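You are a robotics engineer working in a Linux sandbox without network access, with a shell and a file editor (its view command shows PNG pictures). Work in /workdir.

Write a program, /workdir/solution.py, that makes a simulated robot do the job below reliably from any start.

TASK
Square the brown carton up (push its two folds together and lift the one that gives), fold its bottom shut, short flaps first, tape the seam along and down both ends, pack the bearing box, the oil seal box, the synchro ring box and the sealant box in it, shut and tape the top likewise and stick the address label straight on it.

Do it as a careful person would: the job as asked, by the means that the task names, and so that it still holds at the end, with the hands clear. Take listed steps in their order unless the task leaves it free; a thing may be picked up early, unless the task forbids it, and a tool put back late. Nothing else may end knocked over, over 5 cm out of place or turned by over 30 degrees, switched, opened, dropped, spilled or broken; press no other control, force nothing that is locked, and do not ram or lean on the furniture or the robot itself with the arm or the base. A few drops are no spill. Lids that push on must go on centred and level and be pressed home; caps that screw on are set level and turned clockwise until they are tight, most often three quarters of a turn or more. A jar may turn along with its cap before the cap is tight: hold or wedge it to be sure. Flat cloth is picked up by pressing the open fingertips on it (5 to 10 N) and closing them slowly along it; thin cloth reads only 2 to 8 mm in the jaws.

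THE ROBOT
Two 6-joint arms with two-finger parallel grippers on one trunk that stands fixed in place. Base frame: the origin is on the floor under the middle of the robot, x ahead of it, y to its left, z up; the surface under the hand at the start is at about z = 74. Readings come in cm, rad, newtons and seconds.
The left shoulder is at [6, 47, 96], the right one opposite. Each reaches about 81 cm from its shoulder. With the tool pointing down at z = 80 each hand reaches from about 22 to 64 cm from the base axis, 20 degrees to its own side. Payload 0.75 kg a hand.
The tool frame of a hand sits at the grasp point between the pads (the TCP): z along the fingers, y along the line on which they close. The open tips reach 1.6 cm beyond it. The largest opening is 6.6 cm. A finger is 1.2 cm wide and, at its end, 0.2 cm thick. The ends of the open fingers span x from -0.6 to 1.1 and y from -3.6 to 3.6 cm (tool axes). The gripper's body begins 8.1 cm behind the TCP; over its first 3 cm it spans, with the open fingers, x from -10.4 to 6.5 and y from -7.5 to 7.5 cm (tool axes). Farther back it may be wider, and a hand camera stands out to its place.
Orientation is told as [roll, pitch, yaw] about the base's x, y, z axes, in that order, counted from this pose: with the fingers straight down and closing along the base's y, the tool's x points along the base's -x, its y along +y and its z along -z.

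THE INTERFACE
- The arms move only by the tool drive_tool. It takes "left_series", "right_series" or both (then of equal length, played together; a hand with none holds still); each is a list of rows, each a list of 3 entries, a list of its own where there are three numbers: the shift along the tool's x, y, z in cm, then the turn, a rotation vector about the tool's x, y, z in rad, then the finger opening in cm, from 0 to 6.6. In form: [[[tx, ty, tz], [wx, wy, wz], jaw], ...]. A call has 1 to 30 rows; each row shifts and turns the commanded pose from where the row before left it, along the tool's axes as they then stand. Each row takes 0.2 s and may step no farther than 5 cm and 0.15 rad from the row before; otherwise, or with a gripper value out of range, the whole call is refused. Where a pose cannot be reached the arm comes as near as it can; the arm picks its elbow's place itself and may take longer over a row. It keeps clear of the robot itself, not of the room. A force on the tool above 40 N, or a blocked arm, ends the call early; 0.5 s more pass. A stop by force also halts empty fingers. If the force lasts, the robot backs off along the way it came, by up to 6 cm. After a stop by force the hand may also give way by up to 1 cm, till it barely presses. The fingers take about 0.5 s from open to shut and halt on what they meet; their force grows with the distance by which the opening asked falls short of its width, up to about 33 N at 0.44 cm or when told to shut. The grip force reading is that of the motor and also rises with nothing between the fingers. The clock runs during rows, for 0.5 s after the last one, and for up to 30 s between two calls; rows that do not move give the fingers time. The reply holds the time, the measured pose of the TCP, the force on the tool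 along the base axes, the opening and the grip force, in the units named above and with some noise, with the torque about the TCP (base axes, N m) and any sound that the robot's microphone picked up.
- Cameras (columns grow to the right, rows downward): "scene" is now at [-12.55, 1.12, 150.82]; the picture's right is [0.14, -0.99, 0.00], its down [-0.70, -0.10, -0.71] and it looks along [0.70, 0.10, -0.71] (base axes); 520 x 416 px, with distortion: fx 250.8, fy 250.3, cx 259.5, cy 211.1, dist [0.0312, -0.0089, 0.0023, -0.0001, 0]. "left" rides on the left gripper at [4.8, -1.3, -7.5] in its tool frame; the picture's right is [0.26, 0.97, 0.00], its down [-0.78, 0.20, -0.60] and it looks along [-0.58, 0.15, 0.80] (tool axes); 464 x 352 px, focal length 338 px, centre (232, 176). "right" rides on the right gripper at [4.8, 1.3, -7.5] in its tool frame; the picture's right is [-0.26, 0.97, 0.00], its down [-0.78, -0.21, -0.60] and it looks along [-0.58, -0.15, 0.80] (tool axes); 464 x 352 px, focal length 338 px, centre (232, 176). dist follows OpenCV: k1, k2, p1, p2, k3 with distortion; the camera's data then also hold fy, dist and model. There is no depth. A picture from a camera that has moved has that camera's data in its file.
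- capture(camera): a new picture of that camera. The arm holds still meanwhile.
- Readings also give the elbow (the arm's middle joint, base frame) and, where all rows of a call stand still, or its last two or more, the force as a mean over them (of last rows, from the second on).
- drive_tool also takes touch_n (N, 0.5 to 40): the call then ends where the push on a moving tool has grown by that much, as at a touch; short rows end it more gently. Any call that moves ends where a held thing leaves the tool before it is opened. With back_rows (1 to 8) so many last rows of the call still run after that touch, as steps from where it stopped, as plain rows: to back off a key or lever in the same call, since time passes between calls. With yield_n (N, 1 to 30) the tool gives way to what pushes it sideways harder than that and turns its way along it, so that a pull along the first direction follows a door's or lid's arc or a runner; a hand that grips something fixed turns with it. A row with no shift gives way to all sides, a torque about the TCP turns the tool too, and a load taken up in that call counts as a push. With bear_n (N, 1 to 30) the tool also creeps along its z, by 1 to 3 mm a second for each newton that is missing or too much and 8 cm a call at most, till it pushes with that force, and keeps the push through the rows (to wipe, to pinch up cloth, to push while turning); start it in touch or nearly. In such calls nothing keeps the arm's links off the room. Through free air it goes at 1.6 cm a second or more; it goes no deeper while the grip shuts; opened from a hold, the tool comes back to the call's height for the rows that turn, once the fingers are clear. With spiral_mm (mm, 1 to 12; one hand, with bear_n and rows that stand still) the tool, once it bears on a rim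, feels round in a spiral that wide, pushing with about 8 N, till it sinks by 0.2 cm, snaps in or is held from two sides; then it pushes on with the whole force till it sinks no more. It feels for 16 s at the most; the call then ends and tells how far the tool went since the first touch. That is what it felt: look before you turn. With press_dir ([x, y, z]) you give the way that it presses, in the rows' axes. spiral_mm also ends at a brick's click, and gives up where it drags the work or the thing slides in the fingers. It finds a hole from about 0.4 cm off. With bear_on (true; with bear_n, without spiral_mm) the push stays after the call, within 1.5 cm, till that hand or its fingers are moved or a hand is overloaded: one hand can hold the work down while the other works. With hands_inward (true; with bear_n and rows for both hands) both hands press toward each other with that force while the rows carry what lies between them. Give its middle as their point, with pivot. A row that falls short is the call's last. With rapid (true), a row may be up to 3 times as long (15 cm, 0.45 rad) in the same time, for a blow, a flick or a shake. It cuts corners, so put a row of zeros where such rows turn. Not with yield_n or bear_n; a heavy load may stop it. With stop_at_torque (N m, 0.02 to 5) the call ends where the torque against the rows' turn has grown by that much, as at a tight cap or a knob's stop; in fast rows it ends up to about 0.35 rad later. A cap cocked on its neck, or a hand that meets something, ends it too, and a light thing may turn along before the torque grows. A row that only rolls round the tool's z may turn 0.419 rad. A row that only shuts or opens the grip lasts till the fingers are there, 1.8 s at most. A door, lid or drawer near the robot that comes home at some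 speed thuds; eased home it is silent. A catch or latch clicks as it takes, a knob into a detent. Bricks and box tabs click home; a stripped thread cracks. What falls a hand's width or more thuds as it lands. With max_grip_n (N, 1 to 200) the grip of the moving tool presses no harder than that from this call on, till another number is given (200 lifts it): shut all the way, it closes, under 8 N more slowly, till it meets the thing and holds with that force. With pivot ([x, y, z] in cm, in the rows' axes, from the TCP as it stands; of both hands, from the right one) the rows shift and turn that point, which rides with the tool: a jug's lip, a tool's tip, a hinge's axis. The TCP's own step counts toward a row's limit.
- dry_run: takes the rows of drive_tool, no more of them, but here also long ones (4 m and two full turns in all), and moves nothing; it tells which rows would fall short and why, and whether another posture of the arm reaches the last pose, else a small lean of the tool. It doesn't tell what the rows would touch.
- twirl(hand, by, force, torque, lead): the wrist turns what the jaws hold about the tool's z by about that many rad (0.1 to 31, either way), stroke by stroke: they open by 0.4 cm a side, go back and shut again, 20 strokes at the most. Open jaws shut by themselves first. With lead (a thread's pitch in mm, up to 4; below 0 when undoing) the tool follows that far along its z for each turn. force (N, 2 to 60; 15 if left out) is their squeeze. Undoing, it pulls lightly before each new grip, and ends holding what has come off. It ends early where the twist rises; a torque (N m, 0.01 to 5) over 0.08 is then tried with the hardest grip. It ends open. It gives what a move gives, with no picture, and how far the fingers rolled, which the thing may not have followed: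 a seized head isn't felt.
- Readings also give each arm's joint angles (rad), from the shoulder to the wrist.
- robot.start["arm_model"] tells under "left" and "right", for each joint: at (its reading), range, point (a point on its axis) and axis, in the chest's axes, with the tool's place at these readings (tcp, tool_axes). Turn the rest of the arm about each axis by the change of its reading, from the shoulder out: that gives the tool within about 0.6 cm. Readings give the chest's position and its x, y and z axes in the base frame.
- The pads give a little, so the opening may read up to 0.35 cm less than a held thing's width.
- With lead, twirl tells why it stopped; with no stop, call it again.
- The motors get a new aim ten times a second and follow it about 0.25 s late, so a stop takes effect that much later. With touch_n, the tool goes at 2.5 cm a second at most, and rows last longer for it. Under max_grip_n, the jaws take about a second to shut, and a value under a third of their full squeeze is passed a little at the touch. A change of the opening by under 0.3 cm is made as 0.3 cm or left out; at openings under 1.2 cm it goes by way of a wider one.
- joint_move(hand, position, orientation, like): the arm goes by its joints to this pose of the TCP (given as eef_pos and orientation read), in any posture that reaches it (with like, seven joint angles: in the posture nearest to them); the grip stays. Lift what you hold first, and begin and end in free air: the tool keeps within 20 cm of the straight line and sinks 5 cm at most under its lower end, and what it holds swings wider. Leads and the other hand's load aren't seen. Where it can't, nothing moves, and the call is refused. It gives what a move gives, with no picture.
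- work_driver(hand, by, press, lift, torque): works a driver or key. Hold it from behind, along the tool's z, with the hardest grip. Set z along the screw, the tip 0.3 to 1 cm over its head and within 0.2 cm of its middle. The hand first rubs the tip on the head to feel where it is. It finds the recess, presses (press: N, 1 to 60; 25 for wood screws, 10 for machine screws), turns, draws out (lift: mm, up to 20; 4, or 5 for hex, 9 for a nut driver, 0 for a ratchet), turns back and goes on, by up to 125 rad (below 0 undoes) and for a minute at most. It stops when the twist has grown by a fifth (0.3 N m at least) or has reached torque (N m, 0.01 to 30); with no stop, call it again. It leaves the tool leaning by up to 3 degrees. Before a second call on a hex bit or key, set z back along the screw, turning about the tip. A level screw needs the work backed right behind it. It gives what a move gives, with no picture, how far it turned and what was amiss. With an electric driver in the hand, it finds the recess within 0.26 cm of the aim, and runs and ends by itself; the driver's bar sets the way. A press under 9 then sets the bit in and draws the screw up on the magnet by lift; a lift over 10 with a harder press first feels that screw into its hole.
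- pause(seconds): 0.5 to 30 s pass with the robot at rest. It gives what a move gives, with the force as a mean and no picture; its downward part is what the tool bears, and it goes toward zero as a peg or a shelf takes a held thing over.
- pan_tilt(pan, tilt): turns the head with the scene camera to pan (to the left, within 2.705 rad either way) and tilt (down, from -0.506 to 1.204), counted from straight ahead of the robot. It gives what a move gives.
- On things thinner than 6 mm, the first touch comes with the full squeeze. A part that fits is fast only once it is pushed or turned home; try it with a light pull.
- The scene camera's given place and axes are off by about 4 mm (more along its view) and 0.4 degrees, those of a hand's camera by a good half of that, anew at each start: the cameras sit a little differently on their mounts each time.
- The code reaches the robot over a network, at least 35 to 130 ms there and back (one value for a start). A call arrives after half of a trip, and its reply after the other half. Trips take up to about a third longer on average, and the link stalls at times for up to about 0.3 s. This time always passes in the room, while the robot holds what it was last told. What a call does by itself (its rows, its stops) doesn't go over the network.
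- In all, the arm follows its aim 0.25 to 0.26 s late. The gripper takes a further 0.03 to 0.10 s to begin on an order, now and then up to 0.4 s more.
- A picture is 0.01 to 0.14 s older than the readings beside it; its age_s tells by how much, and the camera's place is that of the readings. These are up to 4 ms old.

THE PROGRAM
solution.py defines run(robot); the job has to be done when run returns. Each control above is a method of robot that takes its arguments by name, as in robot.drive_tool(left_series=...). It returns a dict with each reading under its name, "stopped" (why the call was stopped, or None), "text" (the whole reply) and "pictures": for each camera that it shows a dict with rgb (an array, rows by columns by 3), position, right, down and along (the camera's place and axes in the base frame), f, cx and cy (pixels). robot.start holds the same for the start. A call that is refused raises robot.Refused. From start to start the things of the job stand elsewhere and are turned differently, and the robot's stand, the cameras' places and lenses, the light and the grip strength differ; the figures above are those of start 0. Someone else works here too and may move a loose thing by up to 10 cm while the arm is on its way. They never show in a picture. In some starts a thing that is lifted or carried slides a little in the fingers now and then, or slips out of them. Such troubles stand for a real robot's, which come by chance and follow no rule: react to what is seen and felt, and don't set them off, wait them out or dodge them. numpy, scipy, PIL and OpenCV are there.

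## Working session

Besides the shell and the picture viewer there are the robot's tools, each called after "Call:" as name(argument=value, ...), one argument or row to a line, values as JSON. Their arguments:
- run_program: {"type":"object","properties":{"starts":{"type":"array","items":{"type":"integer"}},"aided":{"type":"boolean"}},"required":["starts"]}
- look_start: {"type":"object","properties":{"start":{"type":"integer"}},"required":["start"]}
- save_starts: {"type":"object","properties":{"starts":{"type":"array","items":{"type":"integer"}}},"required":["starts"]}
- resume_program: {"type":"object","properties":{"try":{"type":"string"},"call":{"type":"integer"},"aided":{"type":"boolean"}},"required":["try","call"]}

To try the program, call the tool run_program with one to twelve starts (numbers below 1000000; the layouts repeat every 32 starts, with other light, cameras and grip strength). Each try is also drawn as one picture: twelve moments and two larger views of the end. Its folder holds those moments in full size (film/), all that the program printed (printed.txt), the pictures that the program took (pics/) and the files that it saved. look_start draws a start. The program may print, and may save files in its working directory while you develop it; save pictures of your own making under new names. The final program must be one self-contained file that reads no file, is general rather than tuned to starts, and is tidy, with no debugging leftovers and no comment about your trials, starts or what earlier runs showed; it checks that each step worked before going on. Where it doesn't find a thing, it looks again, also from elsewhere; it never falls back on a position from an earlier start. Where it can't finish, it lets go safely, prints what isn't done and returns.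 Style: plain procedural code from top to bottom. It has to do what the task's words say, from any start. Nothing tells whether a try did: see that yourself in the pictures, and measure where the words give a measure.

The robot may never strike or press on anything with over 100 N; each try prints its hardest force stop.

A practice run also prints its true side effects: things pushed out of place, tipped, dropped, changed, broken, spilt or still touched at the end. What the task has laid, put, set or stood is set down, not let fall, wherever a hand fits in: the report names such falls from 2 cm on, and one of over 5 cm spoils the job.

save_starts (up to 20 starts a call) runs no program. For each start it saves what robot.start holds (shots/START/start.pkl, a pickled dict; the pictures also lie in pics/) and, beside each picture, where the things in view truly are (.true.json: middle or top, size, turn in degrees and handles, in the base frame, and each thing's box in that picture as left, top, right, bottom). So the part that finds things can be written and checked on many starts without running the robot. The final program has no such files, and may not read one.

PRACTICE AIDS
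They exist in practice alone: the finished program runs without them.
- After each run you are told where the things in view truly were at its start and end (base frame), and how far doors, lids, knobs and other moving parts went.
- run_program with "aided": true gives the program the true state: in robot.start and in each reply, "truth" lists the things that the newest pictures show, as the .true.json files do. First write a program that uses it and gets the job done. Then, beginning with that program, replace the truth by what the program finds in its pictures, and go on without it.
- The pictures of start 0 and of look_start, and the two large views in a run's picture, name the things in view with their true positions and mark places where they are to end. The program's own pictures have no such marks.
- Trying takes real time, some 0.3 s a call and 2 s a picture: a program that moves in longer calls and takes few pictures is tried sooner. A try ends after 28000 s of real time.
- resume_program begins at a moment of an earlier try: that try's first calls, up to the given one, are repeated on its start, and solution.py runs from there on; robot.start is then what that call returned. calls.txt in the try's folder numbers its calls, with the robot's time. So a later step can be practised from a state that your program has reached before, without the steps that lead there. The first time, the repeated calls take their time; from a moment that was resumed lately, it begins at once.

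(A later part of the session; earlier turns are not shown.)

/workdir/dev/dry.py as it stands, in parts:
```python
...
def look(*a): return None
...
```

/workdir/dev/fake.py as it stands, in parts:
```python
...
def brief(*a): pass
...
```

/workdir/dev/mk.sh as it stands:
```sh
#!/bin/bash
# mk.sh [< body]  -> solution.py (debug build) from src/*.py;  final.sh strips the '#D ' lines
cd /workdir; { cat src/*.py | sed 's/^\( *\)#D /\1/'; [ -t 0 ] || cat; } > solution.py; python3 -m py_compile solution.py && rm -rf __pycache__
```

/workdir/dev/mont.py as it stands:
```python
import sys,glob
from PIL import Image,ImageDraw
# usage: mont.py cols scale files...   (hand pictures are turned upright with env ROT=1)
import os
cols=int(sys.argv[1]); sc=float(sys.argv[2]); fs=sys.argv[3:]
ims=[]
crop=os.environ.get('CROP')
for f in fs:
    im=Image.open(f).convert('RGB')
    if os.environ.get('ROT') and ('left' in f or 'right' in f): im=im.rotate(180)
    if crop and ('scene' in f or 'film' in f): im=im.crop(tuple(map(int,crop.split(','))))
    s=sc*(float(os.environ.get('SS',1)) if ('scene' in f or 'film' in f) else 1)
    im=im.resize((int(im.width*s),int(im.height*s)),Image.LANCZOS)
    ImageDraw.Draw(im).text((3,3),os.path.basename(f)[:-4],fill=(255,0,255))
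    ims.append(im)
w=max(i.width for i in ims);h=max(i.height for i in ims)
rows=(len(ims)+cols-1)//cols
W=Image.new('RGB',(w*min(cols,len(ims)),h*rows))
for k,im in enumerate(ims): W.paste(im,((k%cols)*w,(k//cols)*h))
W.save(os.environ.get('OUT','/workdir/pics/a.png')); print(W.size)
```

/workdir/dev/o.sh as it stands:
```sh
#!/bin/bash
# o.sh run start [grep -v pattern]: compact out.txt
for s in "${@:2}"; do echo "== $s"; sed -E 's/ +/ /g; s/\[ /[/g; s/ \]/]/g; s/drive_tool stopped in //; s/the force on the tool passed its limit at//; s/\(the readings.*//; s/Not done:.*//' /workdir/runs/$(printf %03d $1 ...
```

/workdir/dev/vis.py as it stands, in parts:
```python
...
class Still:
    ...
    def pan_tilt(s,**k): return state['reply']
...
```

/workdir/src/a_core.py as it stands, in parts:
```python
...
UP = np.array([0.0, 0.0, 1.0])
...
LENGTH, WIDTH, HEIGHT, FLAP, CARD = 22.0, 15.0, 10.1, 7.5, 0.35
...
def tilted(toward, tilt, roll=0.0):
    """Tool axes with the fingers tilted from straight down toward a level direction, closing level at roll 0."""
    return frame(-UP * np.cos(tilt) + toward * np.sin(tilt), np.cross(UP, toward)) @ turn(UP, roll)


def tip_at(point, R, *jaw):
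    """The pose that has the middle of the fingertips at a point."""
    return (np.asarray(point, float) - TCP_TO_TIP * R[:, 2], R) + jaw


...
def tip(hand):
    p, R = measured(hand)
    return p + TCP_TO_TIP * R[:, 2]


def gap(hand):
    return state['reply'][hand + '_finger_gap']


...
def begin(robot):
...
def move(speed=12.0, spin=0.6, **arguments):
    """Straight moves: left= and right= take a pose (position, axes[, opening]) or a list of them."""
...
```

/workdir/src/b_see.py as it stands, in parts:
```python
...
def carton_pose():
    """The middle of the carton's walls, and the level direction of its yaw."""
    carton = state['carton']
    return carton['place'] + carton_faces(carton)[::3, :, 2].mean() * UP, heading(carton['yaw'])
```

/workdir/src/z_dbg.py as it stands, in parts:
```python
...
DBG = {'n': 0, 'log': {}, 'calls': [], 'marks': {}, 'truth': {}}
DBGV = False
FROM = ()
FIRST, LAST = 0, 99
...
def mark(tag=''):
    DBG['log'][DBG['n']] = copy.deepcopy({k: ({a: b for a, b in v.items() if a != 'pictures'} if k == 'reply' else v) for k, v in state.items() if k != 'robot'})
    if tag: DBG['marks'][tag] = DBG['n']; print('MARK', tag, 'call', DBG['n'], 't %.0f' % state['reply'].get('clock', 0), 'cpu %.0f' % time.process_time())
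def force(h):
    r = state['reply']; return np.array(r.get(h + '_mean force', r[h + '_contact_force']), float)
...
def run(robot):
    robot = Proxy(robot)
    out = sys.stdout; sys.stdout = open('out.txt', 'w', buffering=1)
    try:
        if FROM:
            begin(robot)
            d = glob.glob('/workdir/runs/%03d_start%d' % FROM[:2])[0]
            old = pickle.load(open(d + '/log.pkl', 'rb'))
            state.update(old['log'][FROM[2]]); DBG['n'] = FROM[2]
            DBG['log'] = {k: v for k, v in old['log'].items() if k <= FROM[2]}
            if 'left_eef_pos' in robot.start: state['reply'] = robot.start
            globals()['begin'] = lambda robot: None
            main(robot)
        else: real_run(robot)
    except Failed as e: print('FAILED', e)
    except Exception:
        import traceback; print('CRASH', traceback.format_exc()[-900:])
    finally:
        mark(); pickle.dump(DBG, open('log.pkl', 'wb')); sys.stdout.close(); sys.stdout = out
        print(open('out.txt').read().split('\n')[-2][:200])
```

Call:
run_program(
  starts=[0,1,20,12,15,3],
  aided=true,
)

```text
start 0: the program ran to its end; ended at 114 s after 84 calls; force stops 0; side effects: none; picture: runs/087_start0/film.png
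truly, at the start (base frame, cm): bearing box middle [50.3, 20.5, 76.0], turned 23.0 degrees; brown carton inside top [40.3, -7.1, 81.8], turned -66.0 degrees; oil seal box middle [41.1, 17.6, 75.9], turned 14.0 degrees; synchro ring box middle [45.7, 33.7, 76.4], turned 16.0 degrees; sealant box middle [36.8, 30.1, 76.3], turned 111.0 degrees; address label middle [64.8, 17.3, 81.5], turned -101.0 degrees; order board middle [43.0, 26.9, 74.4], turned 19.0 degrees; brown carton left bottom flap middle [35.2, -5.6, 74.8], turned to 0.0 degrees (shut 90.0, open 0.0); brown carton front bottom flap middle [36.3, -8.9, 74.2], turned to 0.0 degrees (shut 90.0, open 0.0); brown carton left wall middle [42.9, -2.0, 74.8], turned to 2.0 degrees (shut 90.0, open 0.0); brown carton back bottom flap middle [42.5, -22.6, 75.1], turned to 0.0 degrees (shut 90.0, open 0.0); label feeder middle [67.3, 16.8, 77.7], turned -101.0 degrees; brown carton left top flap middle [50.6, 1.5, 74.8], turned to 0.0 degrees (shut 90.0, open 0.0); brown carton front top flap middle [52.5, -1.6, 74.2], turned to 0.0 degrees (shut 90.0, open 0.0); brown carton back wall middle [50.6, -18.9, 75.1], turned to 178.0 degrees (shut 90.0, open 0.0); brown carton back top flap middle [58.6, -15.2, 75.1], turned to 0.0 degrees (shut 90.0, open 0.0)
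truly, at the end (base frame, cm): bearing box middle [50.3, 20.5, 76.0], turned 23.0 degrees; oil seal box middle [41.1, 17.6, 75.9], turned 14.0 degrees; synchro ring box middle [45.7, 33.7, 76.4], turned 16.0 degrees; sealant box middle [36.8, 30.1, 76.3], turned 111.0 degrees; address label middle [64.8, 17.3, 81.5], turned -101.0 degrees; brown carton back bottom flap middle [41.4, -36.9, 93.1], turned to -1.0 degrees (shut 90.0, open 0.0); brown carton left bottom flap middle [30.1, -31.3, 85.6], turned to -0.0 degrees (shut 90.0, open 0.0); brown carton back wall middle [45.9, -29.4, 91.3], turned to 100.0 degrees (shut 90.0, open 0.0); brown carton right bottom flap middle [49.2, -43.0, 85.5], turned to -0.0 degrees (shut 90.0, open 0.0); brown carton front bottom flap middle [37.6, -38.1, 78.3], turned to 1.7 degrees (shut 90.0, open 0.0); brown carton left wall middle [34.5, -24.2, 83.9], turned to 80.0 degrees (shut 90.0, open 0.0); brown carton right wall middle [53.6, -35.9, 83.8], turned to 80.0 degrees (shut 90.0, open 0.0); brown carton back top flap middle [50.4, -22.0, 89.5], turned to 0.0 degrees (shut 90.0, open 0.0); red tape gun middle [50.2, -44.9, 76.9], turned -4.0 degrees; brown carton left top flap middle [38.8, -17.1, 82.2], turned to 0.0 degrees (shut 90.0, open 0.0); order board middle [43.0, 26.9, 74.4], turned 19.0 degrees
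truly, parts that move: brown carton left bottom flap turns from 90 (shut) to 0 (open) degrees: 0 at the start, 0 to 0 on the way, -0 at the end; brown carton front bottom flap turns from 90 (shut) to 0 (open) degrees: 0 at the start, 0 to 1.7 on the way, 1.7 at the end; brown carton left wall turns from 90 (shut) to 0 (open) degrees: 2 at the start, 2 to 135 on the way, 80 at the end; brown carton back bottom flap turns from 90 (shut) to 0 (open) degrees: 0 at the start, -10.4 to 0 on the way, -1 at the end; brown carton left top flap turns from 90 (shut) to 0 (open) degrees: 0 at the start, 0 to 0 on the way, 0 at the end; brown carton front top flap turns from 90 (shut) to 0 (open) degrees: 0 at the start, 0 to 6.3 on the way, 2.2 at the end; brown carton back wall turns from 90 (shut) to 0 (open) degrees: 178 at the start, 45 to 178 on the way, 100 at the end; brown carton back top flap turns from 90 (shut) to 0 (open) degrees: 0 at the start, 0 to 0 on the way, 0 at the end
Stopped, as the carton is nowhere to be seen. Not done: standing it bottom up, shutting and taping its bottom, turning it over, opening its top, packing the bearing box, packing the oil seal box, pack

start 1: the program ran to its end; ended at 113 s after 82 calls; force stops 0; side effects: none; picture: runs/087_start1/film.png
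truly, at the start (base frame, cm): bearing box middle [42.1, 18.5, 76.0], turned -5.0 degrees; brown carton inside top [37.8, -8.2, 81.8], turned -75.0 degrees; oil seal box middle [32.6, 20.3, 75.9], turned -14.0 degrees; synchro ring box middle [44.2, 32.3, 76.4], turned -12.0 degrees; sealant box middle [34.7, 33.3, 76.3], turned 83.0 degrees; address label middle [58.0, 22.0, 81.5], turned -86.0 degrees; brown carton left bottom flap middle [33.0, -5.9, 74.8], turned to 0.0 degrees (shut 90.0, open 0.0); brown carton front bottom flap middle [33.6, -9.3, 74.2], turned to 0.0 degrees (shut 90.0, open 0.0); brown carton left wall middle [41.2, -3.6, 74.8], turned to 2.0 degrees (shut 90.0, open 0.0); brown carton left top flap middle [49.4, -1.4, 74.8], turned to 0.0 degrees (shut 90.0, open 0.0); brown carton front top flap middle [50.7, -4.7, 74.2], turned to 0.0 degrees (shut 90.0, open 0.0); order board middle [38.7, 27.6, 74.4], turned -9.0 degrees; brown carton back bottom flap middle [37.5, -23.8, 75.1], turned to 0.0 degrees (shut 90.0, open 0.0); brown carton back wall middle [46.1, -21.5, 75.1], turned to 178.0 degrees (shut 90.0, open 0.0); label feeder middle [60.6, 22.1, 77.7], turned -86.0 degrees; brown carton back top flap middle [54.7, -19.1, 75.1], turned to 0.0 degrees (shut 90.0, open 0.0)
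truly, at the end (base frame, cm): brown carton middle [44.3, -3.3, 86.6], turned -178.0 degrees; bearing box middle [42.1, 18.5, 76.0], turned -5.0 degrees; brown carton inside top [44.6, -11.0, 91.1], turned -178.0 degrees; oil seal box middle [32.6, 20.3, 75.9], turned -14.0 degrees; synchro ring box middle [44.2, 32.3, 76.4], turned -12.0 degrees; sealant box middle [34.7, 33.3, 76.3], turned 83.0 degrees; address label middle [58.0, 22.0, 81.5], turned -86.0 degrees; brown carton front bottom flap middle [44.3, -3.3, 95.5], turned to 0.2 degrees (shut 90.0, open 0.0); brown carton right bottom flap middle [32.8, -11.4, 95.1], turned to -0.0 degrees (shut 90.0, open 0.0); brown carton back bottom flap middle [43.6, -18.7, 95.5], turned to -0.7 degrees (shut 90.0, open 0.0); brown carton left bottom flap middle [55.1, -10.6, 95.1], turned to 0.0 degrees (shut 90.0, open 0.0); brown carton right wall middle [32.8, -11.5, 86.6], turned to 84.7 degrees (shut 90.0, open 0.0); brown carton back wall middle [43.6, -18.7, 86.6], turned to 95.3 degrees (shut 90.0, open 0.0); brown carton left wall middle [55.1, -10.6, 86.6], turned to 84.7 degrees (shut 90.0, open 0.0); brown carton right top flap middle [32.8, -11.4, 78.2], turned to -0.0 degrees (shut 90.0, open 0.0); brown carton front top flap middle [44.3, -3.4, 77.8], turned to 1.3 degrees (shut 90.0, open 0.0)
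truly, parts that move: brown carton left bottom flap turns from 90 (shut) to 0 (open) degrees: 0 at the start, 0 to 0 on the way, 0 at the end; brown carton front bottom flap turns from 90 (shut) to 0 (open) degrees: 0 at the start, 0 to 0.2 on the way, 0.2 at the end; brown carton left wall turns from 90 (shut) to 0 (open) degrees: 2 at the start, 2 to 135 on the way, 84.7 at the end; brown carton left top flap turns from 90 (shut) to 0 (open) degrees: 0 at the start, 0 to 0 on the way, 0 at the end; brown carton front top flap turns from 90 (shut) to 0 (open) degrees: 0 at the start, 0 to 1.3 on the way, 1.3 at the end; brown carton back bottom flap turns from 90 (shut) to 0 (open) degrees: 0 at the start, -7.1 to 0 on the way, -0.7 at the end; brown carton back wall turns from 90 (shut) to 0 (open) degrees: 178 at the start, 45 to 178 on the way, 95.3 at the end; brown carton back top flap turns from 90 (shut) to 0 (open) degrees: 0 at the start, -1 to 0 on the way, -1 at the end
Stopped, as the right arm does not reach [ 56. -10. 103.]. Not done: shutting and taping its bottom, turning it over, opening its top, packing the bearing box, packing the oil seal box, packing the sy

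start 20: the program ran to its end; ended at 203 s after 146 calls; force stops 1, the hardest at 40 N; side effects: sp board was pushed out of place; picture: runs/087_start20/film.png
truly, at the start (base frame, cm): brown carton middle [41.9, -12.1, 74.2], turned -113.0 degrees; bearing box middle [32.0, 12.1, 76.0], turned -87.0 degrees; brown carton inside top [37.8, -10.3, 81.8], turned -113.0 degrees; oil seal box middle [32.6, 21.6, 75.9], turned -96.0 degrees; synchro ring box middle [46.0, 11.8, 76.4], turned -94.0 degrees; sealant box middle [45.8, 21.4, 76.3], turned 1.0 degrees; address label middle [61.2, 11.9, 81.5], turned -83.0 degrees; order board middle [40.7, 16.7, 74.4], turned -91.0 degrees; brown carton front bottom flap middle [33.7, -8.6, 74.2], turned to 0.0 degrees (shut 90.0, open 0.0); brown carton left bottom flap middle [35.5, -5.5, 74.8], turned to 0.0 degrees (shut 90.0, open 0.0); brown carton left wall middle [43.3, -8.8, 74.8], turned to 2.0 degrees (shut 90.0, open 0.0); brown carton back bottom flap middle [28.0, -22.5, 75.1], turned to 0.0 degrees (shut 90.0, open 0.0); brown carton back wall middle [36.2, -25.9, 75.1], turned to 178.0 degrees (shut 90.0, open 0.0); brown carton left top flap middle [51.1, -12.1, 74.8], turned to 0.0 degrees (shut 90.0, open 0.0); brown carton front top flap middle [50.1, -15.5, 74.2], turned to 0.0 degrees (shut 90.0, open 0.0); brown carton back top flap middle [44.4, -29.3, 75.1], turned to 0.0 degrees (shut 90.0, open 0.0)
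truly, at the end (base frame, cm): brown carton middle [43.2, -9.7, 86.6], turned 160.0 degrees; bearing box middle [33.2, 18.4, 76.0], turned -93.0 degrees; brown carton inside top [40.5, -16.9, 91.1], turned 160.0 degrees; oil seal box middle [34.6, 27.9, 75.9], turned -102.0 degrees; synchro ring box middle [46.9, 16.6, 76.4], turned -101.0 degrees; sealant box middle [47.7, 26.1, 76.3], turned -6.0 degrees; address label middle [61.2, 11.9, 81.5], turned -83.0 degrees; brown carton front bottom flap middle [43.2, -9.8, 95.5], turned to 1.5 degrees (shut 90.0, open 0.0); brown carton left bottom flap middle [48.0, -19.5, 93.7], turned to 50.7 degrees (shut 90.0, open 0.0); brown carton back bottom flap middle [37.4, -23.8, 95.5], turned to 1.3 degrees (shut 90.0, open 0.0); brown carton right bottom flap middle [33.0, -14.2, 92.9], turned to 65.6 degrees (shut 90.0, open 0.0); brown carton left wall middle [50.8, -20.7, 86.6], turned to 87.8 degrees (shut 90.0, open 0.0); brown carton back wall middle [37.4, -23.9, 86.6], turned to 92.2 degrees (shut 90.0, open 0.0); brown carton right wall middle [29.8, -12.9, 86.6], turned to 87.8 degrees (shut 90.0, open 0.0); brown carton front top flap middle [43.2, -9.7, 77.8], turned to -0.4 degrees (shut 90.0, open 0.0); brown carton left top flap middle [50.8, -20.7, 78.2], turned to -0.1 degrees (shut 90.0, open 0.0)
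truly, parts that move: brown carton front bottom flap turns from 90 (shut) to 0 (open) degrees: 0 at the start, -3.6 to 12.7 on the way, 1.5 at the end; brown carton left bottom flap turns from 90 (shut) to 0 (open) degrees: 0 at the start, 0 to 99.8 on the way, 50.7 at the end; brown carton left wall turns from 90 (shut) to 0 (open) degrees: 2 at the start, 2 to 135 on the way, 87.8 at the end; brown carton back bottom flap turns from 90 (shut) to 0 (open) degrees: 0 at the start, -5.8 to 5.6 on the way, 1.3 at the end; brown carton back wall turns from 90 (shut) to 0 (open) degrees: 178 at the start, 45 to 178 on the way, 92.2 at the end; brown carton left top flap turns from 90 (shut) to 0 (open) degrees: 0 at the start, -0.1 to 0 on the way, -0.1 at the end; brown carton front top flap turns from 90 (shut) to 0 (open) degrees: 0 at the start, -0.4 to 2.8 on the way, -0.4 at the end; brown carton back top flap turns from 90 (shut) to 0 (open) degrees: 0 at the start, -1.2 to 1.4 on the way, 1.3 at the end
Stopped, as the left arm does not reach [ 48. -12. 104.]. Not done: shutting and taping its bottom, turning it over, opening its top, packing the bearing box, packing the oil seal box, packing the syn

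start 12: the program ran to its end; ended at 129 s after 91 calls; force stops 0; side effects: sp carton left bottom is still touched; picture: runs/087_start12/film.png
truly, at the start (base frame, cm): bearing box middle [32.1, 9.9, 76.0], turned -84.0 degrees; brown carton inside top [43.3, -14.3, 81.8], turned -98.0 degrees; oil seal box middle [32.1, 19.5, 75.9], turned -93.0 degrees; synchro ring box middle [46.1, 10.3, 76.4], turned -91.0 degrees; sealant box middle [45.3, 19.9, 76.3], turned 4.0 degrees; address label middle [61.7, 11.3, 81.5], turned -91.0 degrees; brown carton back bottom flap middle [36.8, -28.6, 75.1], turned to 0.0 degrees (shut 90.0, open 0.0); brown carton front bottom flap middle [38.9, -13.7, 74.2], turned to 0.0 degrees (shut 90.0, open 0.0); brown carton left bottom flap middle [39.8, -10.3, 74.8], turned to 0.0 degrees (shut 90.0, open 0.0); brown carton back wall middle [45.6, -29.8, 75.1], turned to 178.0 degrees (shut 90.0, open 0.0); brown carton left wall middle [48.2, -11.5, 74.8], turned to 2.0 degrees (shut 90.0, open 0.0); brown carton back top flap middle [54.4, -31.1, 75.1], turned to 0.0 degrees (shut 90.0, open 0.0); brown carton front top flap middle [56.5, -16.2, 74.2], turned to 0.0 degrees (shut 90.0, open 0.0); brown carton left top flap middle [56.6, -12.7, 74.8], turned to 0.0 degrees (shut 90.0, open 0.0); order board middle [40.5, 14.9, 74.4], turned -88.0 degrees; red tape gun middle [44.4, -49.7, 76.9], turned -9.0 degrees
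truly, at the end (base frame, cm): brown carton middle [31.2, -54.8, 95.8], turned -80.0 degrees; bearing box middle [32.1, 9.9, 76.0], turned -84.0 degrees; oil seal box middle [32.1, 19.5, 75.9], turned -93.0 degrees; synchro ring box middle [46.1, 10.3, 76.4], turned -91.0 degrees; sealant box middle [45.3, 19.9, 76.3], turned 4.0 degrees; address label middle [61.7, 11.3, 81.5], turned -91.0 degrees; brown carton left bottom flap middle [31.3, -50.3, 110.8], turned to 15.3 degrees (shut 90.0, open 0.0); brown carton left wall middle [35.7, -45.6, 105.4], turned to 94.4 degrees (shut 90.0, open 0.0); brown carton back bottom flap middle [38.8, -60.1, 111.1], turned to -2.2 degrees (shut 90.0, open 0.0); brown carton front bottom flap middle [26.2, -58.9, 101.9], turned to -1.4 degrees (shut 90.0, open 0.0); brown carton back wall middle [43.6, -56.0, 104.9], turned to 85.6 degrees (shut 90.0, open 0.0); brown carton left top flap middle [40.4, -41.7, 99.5], turned to -0.0 degrees (shut 90.0, open 0.0); brown carton right bottom flap middle [34.5, -69.1, 101.1], turned to -0.0 degrees (shut 90.0, open 0.0); brown carton front top flap middle [36.1, -50.7, 89.6], turned to -0.2 degrees (shut 90.0, open 0.0); brown carton right wall middle [39.2, -65.2, 95.2], turned to 94.4 degrees (shut 90.0, open 0.0); red tape gun middle [44.4, -49.7, 76.9], turned -9.0 degrees
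truly, parts that move: brown carton back bottom flap turns from 90 (shut) to 0 (open) degrees: 0 at the start, -3.3 to 7 on the way, -2.2 at the end; brown carton front bottom flap turns from 90 (shut) to 0 (open) degrees: 0 at the start, -14.9 to 3.1 on the way, -1.4 at the end; brown carton left bottom flap turns from 90 (shut) to 0 (open) degrees: 0 at the start, 0 to 64.4 on the way, 15.3 at the end; brown carton back wall turns from 90 (shut) to 0 (open) degrees: 178 at the start, 45 to 178 on the way, 85.6 at the end; brown carton left wall turns from 90 (shut) to 0 (open) degrees: 2 at the start, 2 to 135.1 on the way, 94.4 at the end; brown carton back top flap turns from 90 (shut) to 0 (open) degrees: 0 at the start, -0.9 to 1.3 on the way, 1.3 at the end; brown carton front top flap turns from 90 (shut) to 0 (open) degrees: 0 at the start, -2.2 to 1.3 on the way, -0.2 at the end; brown carton left top flap turns from 90 (shut) to 0 (open) degrees: 0 at the start, 0 to 0 on the way, -0 at the end
Stopped, as the carton is nowhere to be seen. Not done: shutting and taping its bottom, turning it over, opening its top, packing the bearing box, packing the oil seal box, packing the synchro ring bo

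start 15: the program ran to its end; ended at 99 s after 72 calls; force stops 0; side effects: none; picture: runs/087_start15/film.png
truly, at the start (base frame, cm): brown carton middle [42.5, -2.5, 74.2], turned -90.0 degrees; bearing box middle [33.5, 17.7, 76.0], turned -86.0 degrees; brown carton inside top [38.0, -2.5, 81.8], turned -90.0 degrees; oil seal box middle [33.8, 27.3, 75.9], turned -95.0 degrees; synchro ring box middle [47.5, 17.7, 76.4], turned -93.0 degrees; sealant box middle [47.0, 27.3, 76.3], turned 2.0 degrees; address label middle [63.4, 18.0, 81.5], turned -90.0 degrees; order board middle [42.0, 22.5, 74.4], turned -90.0 degrees; brown carton left bottom flap middle [34.0, 1.0, 74.8], turned to 0.0 degrees (shut 90.0, open 0.0); brown carton front bottom flap middle [33.6, -2.5, 74.2], turned to 0.0 degrees (shut 90.0, open 0.0); brown carton back bottom flap middle [33.6, -17.5, 75.1], turned to 0.0 degrees (shut 90.0, open 0.0); brown carton left wall middle [42.5, 1.0, 74.8], turned to 2.0 degrees (shut 90.0, open 0.0); brown carton back wall middle [42.5, -17.5, 75.1], turned to 178.0 degrees (shut 90.0, open 0.0); brown carton left top flap middle [51.0, 1.0, 74.8], turned to 0.0 degrees (shut 90.0, open 0.0); label feeder middle [66.0, 18.0, 77.7], turned -90.0 degrees; brown carton front top flap middle [51.4, -2.5, 74.2], turned to 0.0 degrees (shut 90.0, open 0.0)
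truly, at the end (base frame, cm): brown carton middle [43.5, -3.2, 86.6], turned -176.0 degrees; bearing box middle [33.5, 17.8, 76.0], turned -86.0 degrees; brown carton inside top [44.0, -10.9, 91.1], turned -176.0 degrees; oil seal box middle [33.8, 27.4, 75.9], turned -95.0 degrees; synchro ring box middle [47.5, 17.9, 76.4], turned -93.0 degrees; sealant box middle [47.0, 27.5, 76.3], turned 2.0 degrees; address label middle [63.4, 18.0, 81.5], turned -90.0 degrees; brown carton back bottom flap middle [43.4, -18.7, 95.5], turned to -1.0 degrees (shut 90.0, open 0.0); brown carton front bottom flap middle [43.5, -3.3, 95.5], turned to 1.3 degrees (shut 90.0, open 0.0); brown carton right bottom flap middle [32.3, -11.7, 95.1], turned to -0.0 degrees (shut 90.0, open 0.0); brown carton left bottom flap middle [54.6, -10.1, 95.1], turned to 0.0 degrees (shut 90.0, open 0.0); brown carton back wall middle [43.4, -18.6, 86.6], turned to 94.7 degrees (shut 90.0, open 0.0); brown carton right wall middle [32.3, -11.7, 86.6], turned to 85.3 degrees (shut 90.0, open 0.0); brown carton left wall middle [54.6, -10.1, 86.6], turned to 85.3 degrees (shut 90.0, open 0.0); brown carton front top flap middle [43.5, -3.3, 77.8], turned to 1.2 degrees (shut 90.0, open 0.0); brown carton back top flap middle [43.4, -18.6, 77.8], turned to -0.8 degrees (shut 90.0, open 0.0)
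truly, parts that move: brown carton left bottom flap turns from 90 (shut) to 0 (open) degrees: 0 at the start, 0 to 0 on the way, 0 at the end; brown carton front bottom flap turns from 90 (shut) to 0 (open) degrees: 0 at the start, 0 to 1.9 on the way, 1.3 at the end; brown carton back bottom flap turns from 90 (shut) to 0 (open) degrees: 0 at the start, -7.3 to 0 on the way, -1 at the end; brown carton left wall turns from 90 (shut) to 0 (open) degrees: 2 at the start, 2 to 135 on the way, 85.3 at the end; brown carton back wall turns from 90 (shut) to 0 (open) degrees: 178 at the start, 45 to 178 on the way, 94.7 at the end; brown carton left top flap turns from 90 (shut) to 0 (open) degrees: 0 at the start, 0 to 0 on the way, 0 at the end; brown carton front top flap turns from 90 (shut) to 0 (open) degrees: 0 at the start, 0 to 1.2 on the way, 1.2 at the end; brown carton back top flap turns from 90 (shut) to 0 (open) degrees: 0 at the start, -0.8 to 0 on the way, -0.8 at the end
Stopped, as the right arm does not reach [ 55. -10. 103.]. Not done: shutting and taping its bottom, turning it over, opening its top, packing the bearing box, packing the oil seal box, packing the sy

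start 3: the program ran to its end; ended at 154 s after 112 calls; force stops 1, the hardest at 43 N; side effects: none; picture: runs/087_start3/film.png
truly, at the start (base frame, cm): brown carton middle [37.2, -10.2, 74.2], turned -68.0 degrees; bearing box middle [52.1, 23.1, 76.0], turned 70.0 degrees; brown carton inside top [33.1, -11.9, 81.8], turned -68.0 degrees; oil seal box middle [48.0, 14.4, 75.9], turned 61.0 degrees; synchro ring box middle [39.3, 28.7, 76.4], turned 63.0 degrees; sealant box middle [35.9, 19.7, 76.3], turned 158.0 degrees; address label middle [64.0, 16.6, 81.5], turned -85.0 degrees; order board middle [42.4, 22.1, 74.4], turned 66.0 degrees; brown carton left bottom flap middle [28.0, -10.2, 74.8], turned to 0.0 degrees (shut 90.0, open 0.0); brown carton left wall middle [35.8, -7.0, 74.8], turned to 2.0 degrees (shut 90.0, open 0.0); brown carton front bottom flap middle [29.0, -13.6, 74.2], turned to 0.0 degrees (shut 90.0, open 0.0); brown carton left top flap middle [43.7, -3.7, 74.8], turned to 0.0 degrees (shut 90.0, open 0.0); brown carton front top flap middle [45.4, -6.8, 74.2], turned to 0.0 degrees (shut 90.0, open 0.0); brown carton back bottom flap middle [34.7, -27.5, 75.1], turned to 0.0 degrees (shut 90.0, open 0.0); brown carton back wall middle [42.9, -24.1, 75.1], turned to 178.0 degrees (shut 90.0, open 0.0); brown carton back top flap middle [51.1, -20.7, 75.1], turned to 0.0 degrees (shut 90.0, open 0.0)
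truly, at the end (base frame, cm): brown carton middle [54.5, -12.1, 86.6], turned 170.0 degrees; bearing box middle [52.1, 23.1, 76.0], turned 70.0 degrees; brown carton inside top [53.2, -19.7, 91.1], turned 170.0 degrees; oil seal box middle [48.0, 14.4, 75.9], turned 61.0 degrees; synchro ring box middle [39.3, 28.7, 76.4], turned 63.0 degrees; sealant box middle [35.9, 19.7, 76.3], turned 158.0 degrees; address label middle [64.0, 16.6, 81.5], turned -85.0 degrees; brown carton back bottom flap middle [48.3, -26.3, 95.5], turned to -1.2 degrees (shut 90.0, open 0.0); brown carton right bottom flap middle [40.4, -17.2, 95.1], turned to 0.1 degrees (shut 90.0, open 0.0); red tape gun middle [43.4, -49.4, 76.9], turned -4.0 degrees; brown carton back wall middle [48.3, -26.2, 86.6], turned to 104.4 degrees (shut 90.0, open 0.0); brown carton right wall middle [40.4, -17.2, 86.6], turned to 75.6 degrees (shut 90.0, open 0.0); needle bearing middle [54.0, 61.0, 76.2], turned -13.0 degrees
truly, parts that move: brown carton left bottom flap turns from 90 (shut) to 0 (open) degrees: 0 at the start, 0 to 54.9 on the way, 19.8 at the end; brown carton left wall turns from 90 (shut) to 0 (open) degrees: 2 at the start, 2 to 135.1 on the way, 70.7 at the end; brown carton front bottom flap turns from 90 (shut) to 0 (open) degrees: 0 at the start, -20.1 to 3.6 on the way, -7.3 at the end; brown carton left top flap turns from 90 (shut) to 0 (open) degrees: 0 at the start, 0 to 0 on the way, 0 at the end; brown carton front top flap turns from 90 (shut) to 0 (open) degrees: 0 at the start, -12.2 to 1.3 on the way, -4.2 at the end; brown carton back bottom flap turns from 90 (shut) to 0 (open) degrees: 0 at the start, -5.7 to 0 on the way, -1.2 at the end; brown carton back wall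 turns from 90 (shut) to 0 (open) degrees: 178 at the start, 45 to 178 on the way, 104.4 at the end; brown carton back top flap turns from 90 (shut) to 0 (open) degrees: 0 at the start, -0.9 to 1.1 on the way, 1.1 at the end
Stopped, as the left arm does not reach [ 47. -10. 104.]. Not done: shutting and taping its bottom, turning it over, opening its top, packing the bearing box, packing the oil seal box, packing the syn
```

```bash
cd /workdir && for s in 0 1 20 12 15 3; do echo "start $s: touches $(grep -c touch runs/087_start$s/out.txt) trials $(grep -c 'lift 0.0' runs/087_start$s/out.txt)"; done; for s in 0 20 12 3; do dev/o.sh 87 $s | awk '/==/{print} /free/{f=1} f' | cut -c1-135| head -32; done
```

```text
start 0: touches 3 trials 1
start 1: touches 3 trials 1
start 20: touches 1 trials 1
start 12: touches 2 trials 1
start 15: touches 1 trials 1
start 3: touches 3 trials 1
== 0
#59 free c [44.7 -23.2 81.9] yaw -60 up -0/-0 th 90 
#60 SAW [44.7 -23.2] yaw -59 share 0.45 walls 89 | c [44.7 -23.2 81.9] yaw -60 up -0/-0 th 90 
MARK 2 standing it bottom up call 60 t 78 cpu 9
#61 SAW [44.7 -23.3] yaw -59 share 0.43 walls 90 | c [44.7 -23.2 81.9] yaw -60 up -0/-0 th 90 
#64 SAW [44.7 -23.3] yaw -59 share 0.45 | c [44.7 -23.2 81.9] yaw -60 up -0/-0 th 90 
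#67 pinch r tip [37. -27.7 89.5] miss [0.1 0.3 0.3] [1. -0. -1.] trim [0.5 0. 0.2] F [-4. -3. 5.] gap 0.34 q [0.6 0.2 2.8 -3.1 1.2 1.6]
#68 OUT OF REACH ["right hand out of reach, approached as far as the arm can: row 6 (row 6: the arm can't take that pose from this post
#71 down c [43.9 -22.7 85.5] yaw -58 up 0/-24 th 91 bB-4 fT6 r [39. -25.1 95.9]
#73 OUT OF REACH ["right hand out of reach, approached as far as the arm can: row 2 (row 2: the arm can't take that pose from this post
#74 SAW [50.9 -0.2] yaw -6 share 0.19 walls 72 | c [43.1 -23.5 85.3] yaw -59 up 0/-19 th 88 fT2
#78 SAW [53.6 -2.4] yaw 4 share 0.14 walls 94 | c [44. -30.1 83.9] yaw -31 up -0/-11 th 80 fB2
#80 SAW [53.7 -3.7] yaw 6 share 0.19 walls 90 | c [44. -30.1 83.9] yaw -31 up 0/-11 th 80 fB2
#82 SAW [50.4 -16.6] yaw -21 share 0.11 walls 90 | c [44. -30.1 83.9] yaw -31 up 0/-11 th 80 fB2
Stopped, as the carton is nowhere to be seen. 
== 20
#59 free c [40.7 -17.1 81.8] yaw -108 up -0/0 th 86 
#60 SAW [40.7 -17.2] yaw -108 share 0.45 walls 86 | c [40.7 -17.2 81.9] yaw -108 up -0/0 th 86 
MARK 2 standing it bottom up call 60 t 82 cpu 11
#61 SAW [40.7 -17.2] yaw -109 share 0.44 walls 87 | c [40.7 -17.2 81.9] yaw -108 up -0/0 th 86 
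#64 SAW [40.7 -17.2] yaw -108 share 0.39 | c [40.7 -17.2 81.9] yaw -108 up -0/-0 th 86 
#67 pinch r tip [32.3 -14.6 89.5] miss [0.3 0.1 0.4] [-0. -1. 0.] trim [-0. 0. 0.2] F [-1. 1. 7.] gap 0.37 q [1.4 0.6 1.9 -1.3 1.5 0.9]
#73 down c [42.1 -11.2 86.6] yaw -176 up -0/-90 th 79 fT2 r [42.2 -18.6 95.7]
#76 SAW [42. -11.] yaw 4 share 0.37 walls 81 | c [42.1 -11.2 86.6] yaw -176 up 0/-90 th 79 
MARK 3 shutting and taping its bottom call 76 t 105 cpu 13
#77 SAW [42. -11.1] yaw 4 share 0.42 left -1 right 0 far -2 near 3 | c [42.1 -11.2 86.6] yaw -176 up 0/-90 th 79 
#82 SAW [42. -11.2] yaw 4 share 0.42 | c [42.1 -11.2 86.6] yaw -176 up 0/-90 th 79 
#88 deep c [43.2 -11.8 86.6] yaw -176 up -0/-90 th 87 fB-4 fT3 lB100 l [35.1 -5.6 99.2] r [49.7 -10.9 90.6]
#91 SAW [42.6 -11.8] yaw 5 share 0.45 left 2 right -1 far 50 near 3 | c [42.9 -11.9 86.6] yaw -176 up 0/-90 th 85 fB-2 fT2 lB51
#96 SAW [42.7 -11.7] yaw 5 share 0.43 | c [42.9 -11.9 86.6] yaw -176 up 0/-90 th 85 fB-2 fT2 lB51
#102 deep c [43.2 -12.1 86.6] yaw -176 up -0/-90 th 87 bB-2 lB51 rB124 l [48.6 -5.8 99.4] r [35.6 -12.6 89.3]
#103 OUT OF REACH ['right hand out of reach, approached as far as the arm can: row 8 (row 8: joint 5 at its end (1 is at the shoulder);
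#105 SAW [43.1 -11.4] yaw 8 share 0.43 left -2 right -6 far 50 near 45 | c [43.2 -12. 86.6] yaw -176 up -0/-90 th 87 lB51 rB64
Once more, as the near short flap does not stay folded
#108 SAW [43.1 -11.6] yaw 7 share 0.42 left 0 right -4 far 50 near 39 | c [43.2 -12. 86.6] yaw -176 up 0/-90 th 87 lB51 rB64
#111 SAW [43. -11.3] yaw 9 share 0.44 | c [43.2 -12. 86.6] yaw -176 up 0/-90 th 87 lB51 rB64
#117 deep c [43.3 -12.1 86.6] yaw -176 up 0/-90 th 87 bB-2 lB50 rB121 l [48.7 -5. 99.5] r [36.1 -12.3 89.4]
#118 OUT OF REACH ['right hand out of reach, approached as far as the arm can: row 8 (row 8: joint 5 at its end (1 is at the shoulder);
#120 SAW [43.1 -11.5] yaw 7 share 0.43 left -2 right -4 far 50 near 34 | c [43.2 -12.1 86.6] yaw -176 up 0/-90 th 87 lB50 rB66
Once more, as the near short flap does not stay folded
#123 SAW [43. -10.8] yaw 11 share 0.43 left -1 right -7 far 48 near 60 | c [43.2 -12.1 86.6] yaw -176 up 0/-90 th 87 lB50 rB66
#128 SAW [43. -10.9] yaw 10 share 0.43 | c [43.3 -12.1 86.6] yaw -176 up -0/-90 th 87 lB50 rB66
#136 hold c [42.3 -12.1 86.6] yaw -176 up -0/-90 th 87 lB89 rB101 l [48.1 -3.6 98.7] r [46.1 -13.5 89.4]
#137 left c [42.6 -13.9 86.6] yaw 176 up -0/-90 th 92 bB6 fB13 lB91 rB102 l [51.7 -7.7 95.8] r [46.3 -13.9 89.3]
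#139 down c [40.3 -16.8 86.6] yaw 160 up -0/-90 th 88 lB51 rB66 l [49.8 -11.8 90.8] r [45.1 -13. 103.3]
#141 SAW [40.6 -15.7] yaw -17 share 0.42 left 17 right -6 far 48 near 42 | c [40.3 -16.8 86.6] yaw 160 up -0/-90 th 88 lB51 rB66
Once more, as the short flaps do not stay under the long one
== 12
#49 free c [45.8 -25.6 81.9] yaw -99 up -0/0 th 88 
#50 SAW [46.2 -25.4] yaw -99 share 0.43 walls 86 | c [45.8 -25.6 81.9] yaw -99 up -0/0 th 88 
MARK 2 standing it bottom up call 50 t 68 cpu 6
#51 SAW [46.1 -25.5] yaw -99 share 0.45 walls 87 | c [45.8 -25.6 81.9] yaw -99 up -0/0 th 88 
#54 SAW [46.1 -25.5] yaw -99 share 0.49 | c [45.8 -25.6 81.9] yaw -99 up -0/-0 th 88 
#57 pinch r tip [37.3 -24.4 89.6] miss [0.2 0. 0.5] [1. -2. 1.] trim [0.1 0.5 0.3] F [-3. -3. 11.] gap 1.31 q [1.2 0.3 2.4 -1.7 1.2 1.2
#62 down c [42.2 -9.7 86.6] yaw -175 up -0/-90 th 88 bB-2 r [41.8 -18.3 96.2]
#65 SAW [42. -9.9] yaw 5 share 0.43 walls 88 | c [42.2 -9.7 86.6] yaw -175 up 0/-90 th 88 bB-2
MARK 3 shutting and taping its bottom call 65 t 90 cpu 8
#66 SAW [41.9 -9.8] yaw 5 share 0.46 left -1 right -2 far -3 near 3 | c [42.2 -9.7 86.6] yaw -175 up 0/-90 th 88 bB-2
#72 SAW [41.9 -9.7] yaw 5 share 0.46 | c [42.1 -9.7 86.6] yaw -175 up -0/-90 th 88 bB-2
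#78 deep c [42.2 -11.4 86.6] yaw -170 up -0/-90 th 81 bB-2 fB-15 fT-2 lB64 l [35. -4.5 99.3] r [50.4 -9.2 93.]
#81 SAW [42.2 -11.6] yaw -2 share 0.21 left -2 right -1 far 18 near -12 | c [45.7 -10.8 91.8] yaw -170 up -40/-50 th 85 bB-2 lB15
#85 SAW [43.4 -3.1] yaw 0 share 0.22 left 2 right 34 far 63 near 4 | c [37.6 -55.6 96.8] yaw -80 up -27/-44 th 94 bB-2 lB15
#87 SAW [37.2 -4.5] yaw 1 share 0.23 left 5 right 54 far 84 near 21 | c [37.6 -55.5 96.7] yaw -80 up -27/-44 th 94 bB-2 lB15
#89 SAW [37.3 -3.8] yaw 1 share 0.23 left 2 right 54 far 82 near -4 | c [37.5 -55.5 96.7] yaw -80 up -27/-44 th 94 bB-2 lB15
Stopped, as the carton is nowhere to be seen. 
== 3
#49 free c [43.2 -23. 81.9] yaw -67 up -0/0 th 89 
#50 SAW [43.2 -23.] yaw -66 share 0.45 walls 89 | c [43.2 -23. 81.9] yaw -67 up -0/0 th 89 
MARK 2 standing it bottom up call 50 t 69 cpu 10
#51 SAW [43.2 -23.] yaw -66 share 0.42 walls 88 | c [43.2 -23.1 81.9] yaw -67 up -0/-0 th 89 
REFUSED joint_move it found no way there; nothing moved
REFUSED joint_move it found no way there; nothing moved
#58 SAW [43.2 -23.] yaw -66 share 0.46 | c [43.2 -23.1 81.9] yaw -67 up -0/-0 th 89 
#61 pinch r tip [35.3 -26.2 90.] miss [0.3 0.6 0.8] [1. -2. 0.] trim [0.3 0.2 0.4] F [-6. -4. 12.] gap 0.39 q [0.9 0.2 2.8 -2.7 1.2 1.5
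#67 down c [42.5 -10.7 86.6] yaw -176 up 0/-90 th 89 r [42.4 -18.5 95.6]
#70 SAW [42.3 -10.7] yaw 5 share 0.41 walls 88 | c [42.5 -10.7 86.6] yaw -176 up 0/-90 th 89 
MARK 3 shutting and taping its bottom call 70 t 98 cpu 12
#71 SAW [42.2 -10.7] yaw 5 share 0.44 left 0 right -1 far -6 near 3 | c [42.5 -10.7 86.6] yaw -176 up 0/-90 th 89 
#77 SAW [42.2 -10.8] yaw 4 share 0.43 | c [42.5 -10.7 86.6] yaw -176 up -0/-90 th 89 
#83 STOP row 14 (right hand):  43 N 
#84 deep c [39.5 -11.4 86.7] yaw -177 up -0/-90 th 66 fB-4 lB15 l [35.3 -5.9 100.6] r [50.8 -10.1 97.8]
#87 SAW [39.6 -11.9] yaw 2 share 0.32 left -1 right 0 far 10 near 4 | c [40.2 -11.9 86.6] yaw -178 up 0/-90 th 72 lB7
Once more, as the far short flap does not stay folded
#90 SAW [39.6 -11.8] yaw 2 share 0.33 left 0 right 0 far -4 near 3 | c [40.2 -11.9 86.6] yaw -178 up -0/-90 th 72 lB7
#93 SAW [39.7 -11.9] yaw 2 share 0.34 | c [40.2 -11.9 86.6] yaw -178 up 0/-90 th 72 lB7
#99 deep c [40.4 -14.4 86.5] yaw -178 up -0/-90 th 74 fB-20 fT-12 lB55 l [33.2 -6.4 99.8] r [49.1 -12.1 93.6]
#102 SAW [39. -12.7] yaw -12 share 0.25 left 2 right 2 far 4 near 15 | c [42.5 -14.5 90.7] yaw 179 up -38/-50 th 71 fB-7 fT-4 lB17
#106 SAW [51.8 -19.5] yaw -11 share 0.35 left -1 right 2 far 20 near 0 | c [51.4 -19.2 86.6] yaw 170 up -0/-90 th 76 lB20
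Once more, as the far short flap does not stay folded
#110 SAW [51.6 -19.5] yaw -9 share 0.36 left -10 right 2 far 15 near 2 | c [51.4 -19.2 86.6] yaw 170 up -0/-90 th 76 
Stopped, as the left arm does not reach [47. -10. 104.]. 
```

```bash
cd /workdir && python3 - <<'E'
s=open('src/z_dbg.py').read()
s=s.replace("""        if FROM:
            begin(robot)
""","""        if FROM:
            if isinstance(FROM, dict):
                st = int(os.getcwd().split('start')[-1]); globals()['FROM'] = (FROM[st][0], st, FROM[st][1])
                if len(FROM) and 'STEP' in globals(): globals()['FIRST'] = STEP[st]
            begin(robot)
""")
s=s.replace("        mark(); pickle.dump","        if QUIET: robot.r.pan_tilt(pan=2.6, tilt=-0.4)\n        mark(); pickle.dump").replace("DBGV = False","DBGV = False\nQUIET = True")
open('src/z_dbg.py','w').write(s)
E
ls runs/087_start12 runs/087_start12/film | head -40; cat runs/087_start12/calls.txt | sed -n '66,82p' | cut -c1-100; python3 dev/mont.py 3 0.8 $(ls runs/087_start12/film/* | sed -n '9,11p') $(ls runs/087_start3/film/* | sed -n '8,10p')
```

```text
runs/087_start12:
calls.txt
film
film.png
log.pkl
out.txt
pics
printed.txt
solution.py

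runs/087_start12/film:
00_0s.png
01_6s.png
02_8s.png
03_23s.png
04_40s.png
05_52s.png
06_68s.png
07_84s.png
08_91s.png
09_111s.png
10_120s.png
11_129s.png
66 90.8 s capture
67 93.6 s joint_move
68 94.7 s joint_move
69 95.9 s joint_move
70 97.8 s joint_move
71 99.5 s drive_tool
72 99.6 s capture
73 101.0 s drive_tool
74 102.0 s drive_tool
75 103.2 s drive_tool
76 104.0 s drive_tool
77 105.0 s drive_tool
78 108.6 s drive_tool
79 110.8 s drive_tool
80 112.0 s drive_tool
81 112.1 s capture
82 115.7 s joint_move
(1536, 640)
```

View /workdir/pics/a.png

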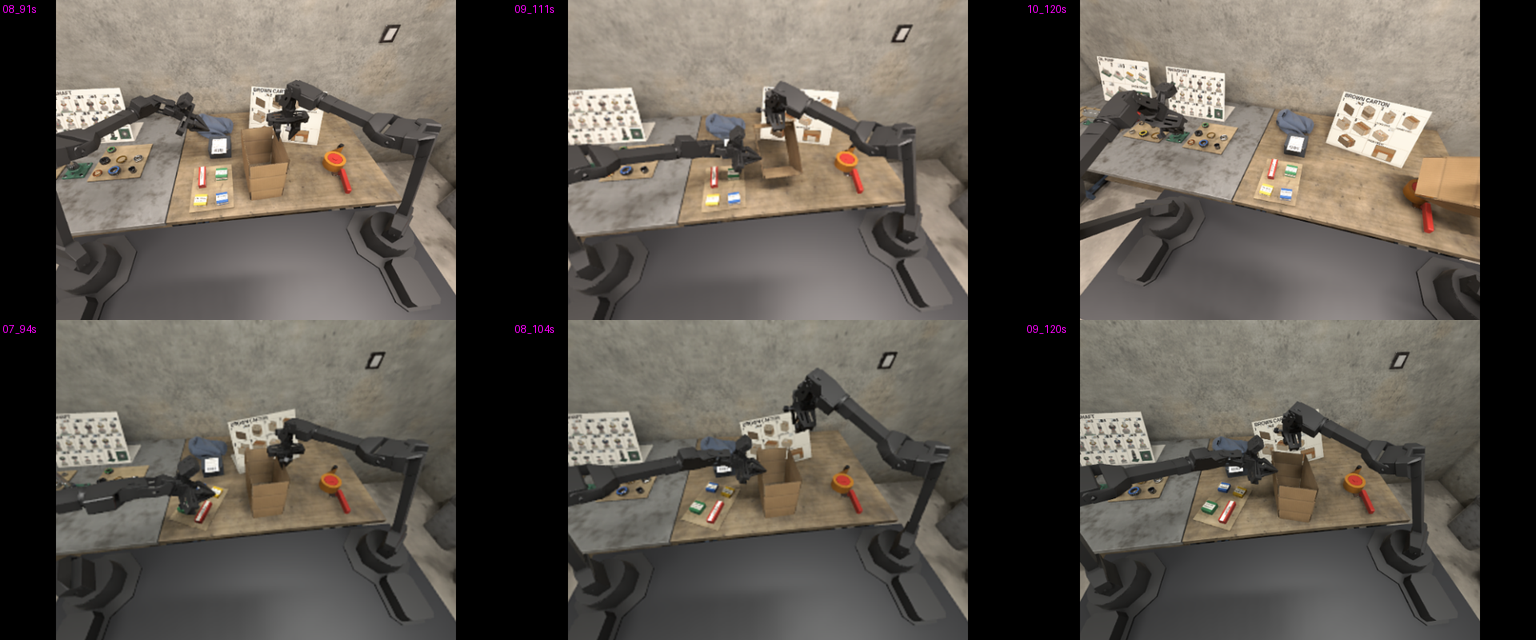

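```bash
cd /workdir && dev/mk.sh <<'E'
FROM={12:(87,76),3:(87,81)}
def main(robot):
    middle, f = carton_pose(); end = 1
    hinge = middle + end * LENGTH / 2 * f + (HEIGHT / 2 - CARD) * UP
    R = tilted(end * f, 0.45, end * np.pi / 2)
    at = lambda inward, up: tip_at(hinge - end * inward * f + up * UP, R, 0.0)
    for p in ((-2,8.3),(-1.8, 6.6), (0, 6), (1.5, 5.0), (3, 3.6), (4.1, 1.6), (4.4, 0), (4.2, -1.8), (3.8, -3.8)):
        move(8, right=at(*p)); d = tip('right') - hinge
        brief('%s got %.1f %.1f gap %.2f F %s' % (p, -d @ f, d[2], gap('right'), force('right').round()))
        if p[0] in (-1.8,1.5,4.4): look('left')
E
```

```text
(no output)
```

Call:
resume_program(
  try="087_start12",
  call=76,
  aided=true,
)

```text
start 12: the program ran to its end; ended at 107 s after 1 calls; force stops 0; side effects: sp carton front bottom is still touched; picture: runs/088_start12/film.png
truly, at the start (base frame, cm): bearing box middle [32.1, 9.9, 76.0], turned -84.0 degrees; brown carton inside top [43.3, -14.3, 81.8], turned -98.0 degrees; oil seal box middle [32.1, 19.5, 75.9], turned -93.0 degrees; synchro ring box middle [46.1, 10.3, 76.4], turned -91.0 degrees; sealant box middle [45.3, 19.9, 76.3], turned 4.0 degrees; address label middle [61.7, 11.3, 81.5], turned -91.0 degrees; brown carton back bottom flap middle [36.8, -28.6, 75.1], turned to 0.0 degrees (shut 90.0, open 0.0); brown carton front bottom flap middle [38.9, -13.7, 74.2], turned to 0.0 degrees (shut 90.0, open 0.0); brown carton left bottom flap middle [39.8, -10.3, 74.8], turned to 0.0 degrees (shut 90.0, open 0.0); brown carton back wall middle [45.6, -29.8, 75.1], turned to 178.0 degrees (shut 90.0, open 0.0); brown carton left wall middle [48.2, -11.5, 74.8],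 turned to 2.0 degrees (shut 90.0, open 0.0); brown carton back top flap middle [54.4, -31.1, 75.1], turned to 0.0 degrees (shut 90.0, open 0.0); brown carton front top flap middle [56.5, -16.2, 74.2], turned to 0.0 degrees (shut 90.0, open 0.0); brown carton left top flap middle [56.6, -12.7, 74.8], turned to 0.0 degrees (shut 90.0, open 0.0); order board middle [40.5, 14.9, 74.4], turned -88.0 degrees; red tape gun middle [44.4, -49.7, 76.9], turned -9.0 degrees
truly, at the end (base frame, cm): bearing box middle [32.1, 9.9, 76.0], turned -84.0 degrees; oil seal box middle [32.1, 19.5, 75.9], turned -93.0 degrees; synchro ring box middle [46.1, 10.3, 76.4], turned -91.0 degrees; sealant box middle [45.3, 19.9, 76.3], turned 4.0 degrees; address label middle [61.7, 11.3, 81.5], turned -91.0 degrees; brown carton left bottom flap middle [53.2, -8.9, 95.1], turned to 0.7 degrees (shut 90.0, open 0.0); brown carton front bottom flap middle [41.7, -2.4, 95.5], turned to 3.3 degrees (shut 90.0, open 0.0); brown carton left wall middle [53.3, -8.9, 86.6], turned to 88.2 degrees (shut 90.0, open 0.0); brown carton back bottom flap middle [42.6, -17.6, 95.5], turned to -2.3 degrees (shut 90.0, open 0.0); brown carton back wall middle [42.6, -17.5, 86.6], turned to 91.8 degrees (shut 90.0, open 0.0); brown carton left top flap middle [53.3, -8.9, 78.2], turned to -0.0 degrees (shut 90.0, open 0.0); brown carton back top flap middle [42.6, -17.5, 77.8], turned to -0.1 degrees (shut 90.0, open 0.0); label feeder middle [64.3, 11.2, 77.7], turned -91.0 degrees; order board middle [40.5, 14.9, 74.4], turned -88.0 degrees; carton leaflet middle [78.6, -28.2, 87.3], turned -105.0 degrees
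truly, parts that move: brown carton back bottom flap turns from 90 (shut) to 0 (open) degrees: 0 at the start, -3.3 to 7 on the way, -2.3 at the end; brown carton front bottom flap turns from 90 (shut) to 0 (open) degrees: 0 at the start, 0 to 3.3 on the way, 3.3 at the end; brown carton left bottom flap turns from 90 (shut) to 0 (open) degrees: 0 at the start, 0 to 7.5 on the way, 0.7 at the end; brown carton back wall turns from 90 (shut) to 0 (open) degrees: 178 at the start, 45 to 178 on the way, 91.8 at the end; brown carton left wall turns from 90 (shut) to 0 (open) degrees: 2 at the start, 2 to 135.1 on the way, 88.2 at the end; brown carton back top flap turns from 90 (shut) to 0 (open) degrees: 0 at the start, -0.9 to 0.1 on the way, -0.1 at the end; brown carton front top flap turns from 90 (shut) to 0 (open) degrees: 0 at the start, 0 to 1.4 on the way, 0.5 at the end; brown carton left top flap turns from 90 (shut) to 0 (open) degrees: 0 at the start, 0 to 0 on the way, -0 at the end
```

```bash
cd /workdir && dev/o.sh 88 12; ls runs/088_start12/pics
```

```text
== 12
CRASH Traceback (most recent call last):
 File "solution.py", line 1897, in run
 state.update(old['log'][FROM[2]]); DBG['n'] = FROM[2]
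 ~~~~~~~~~~^^^^^^^^^
KeyError: 76ls: cannot access 'runs/088_start12/pics': No such file or directory
```

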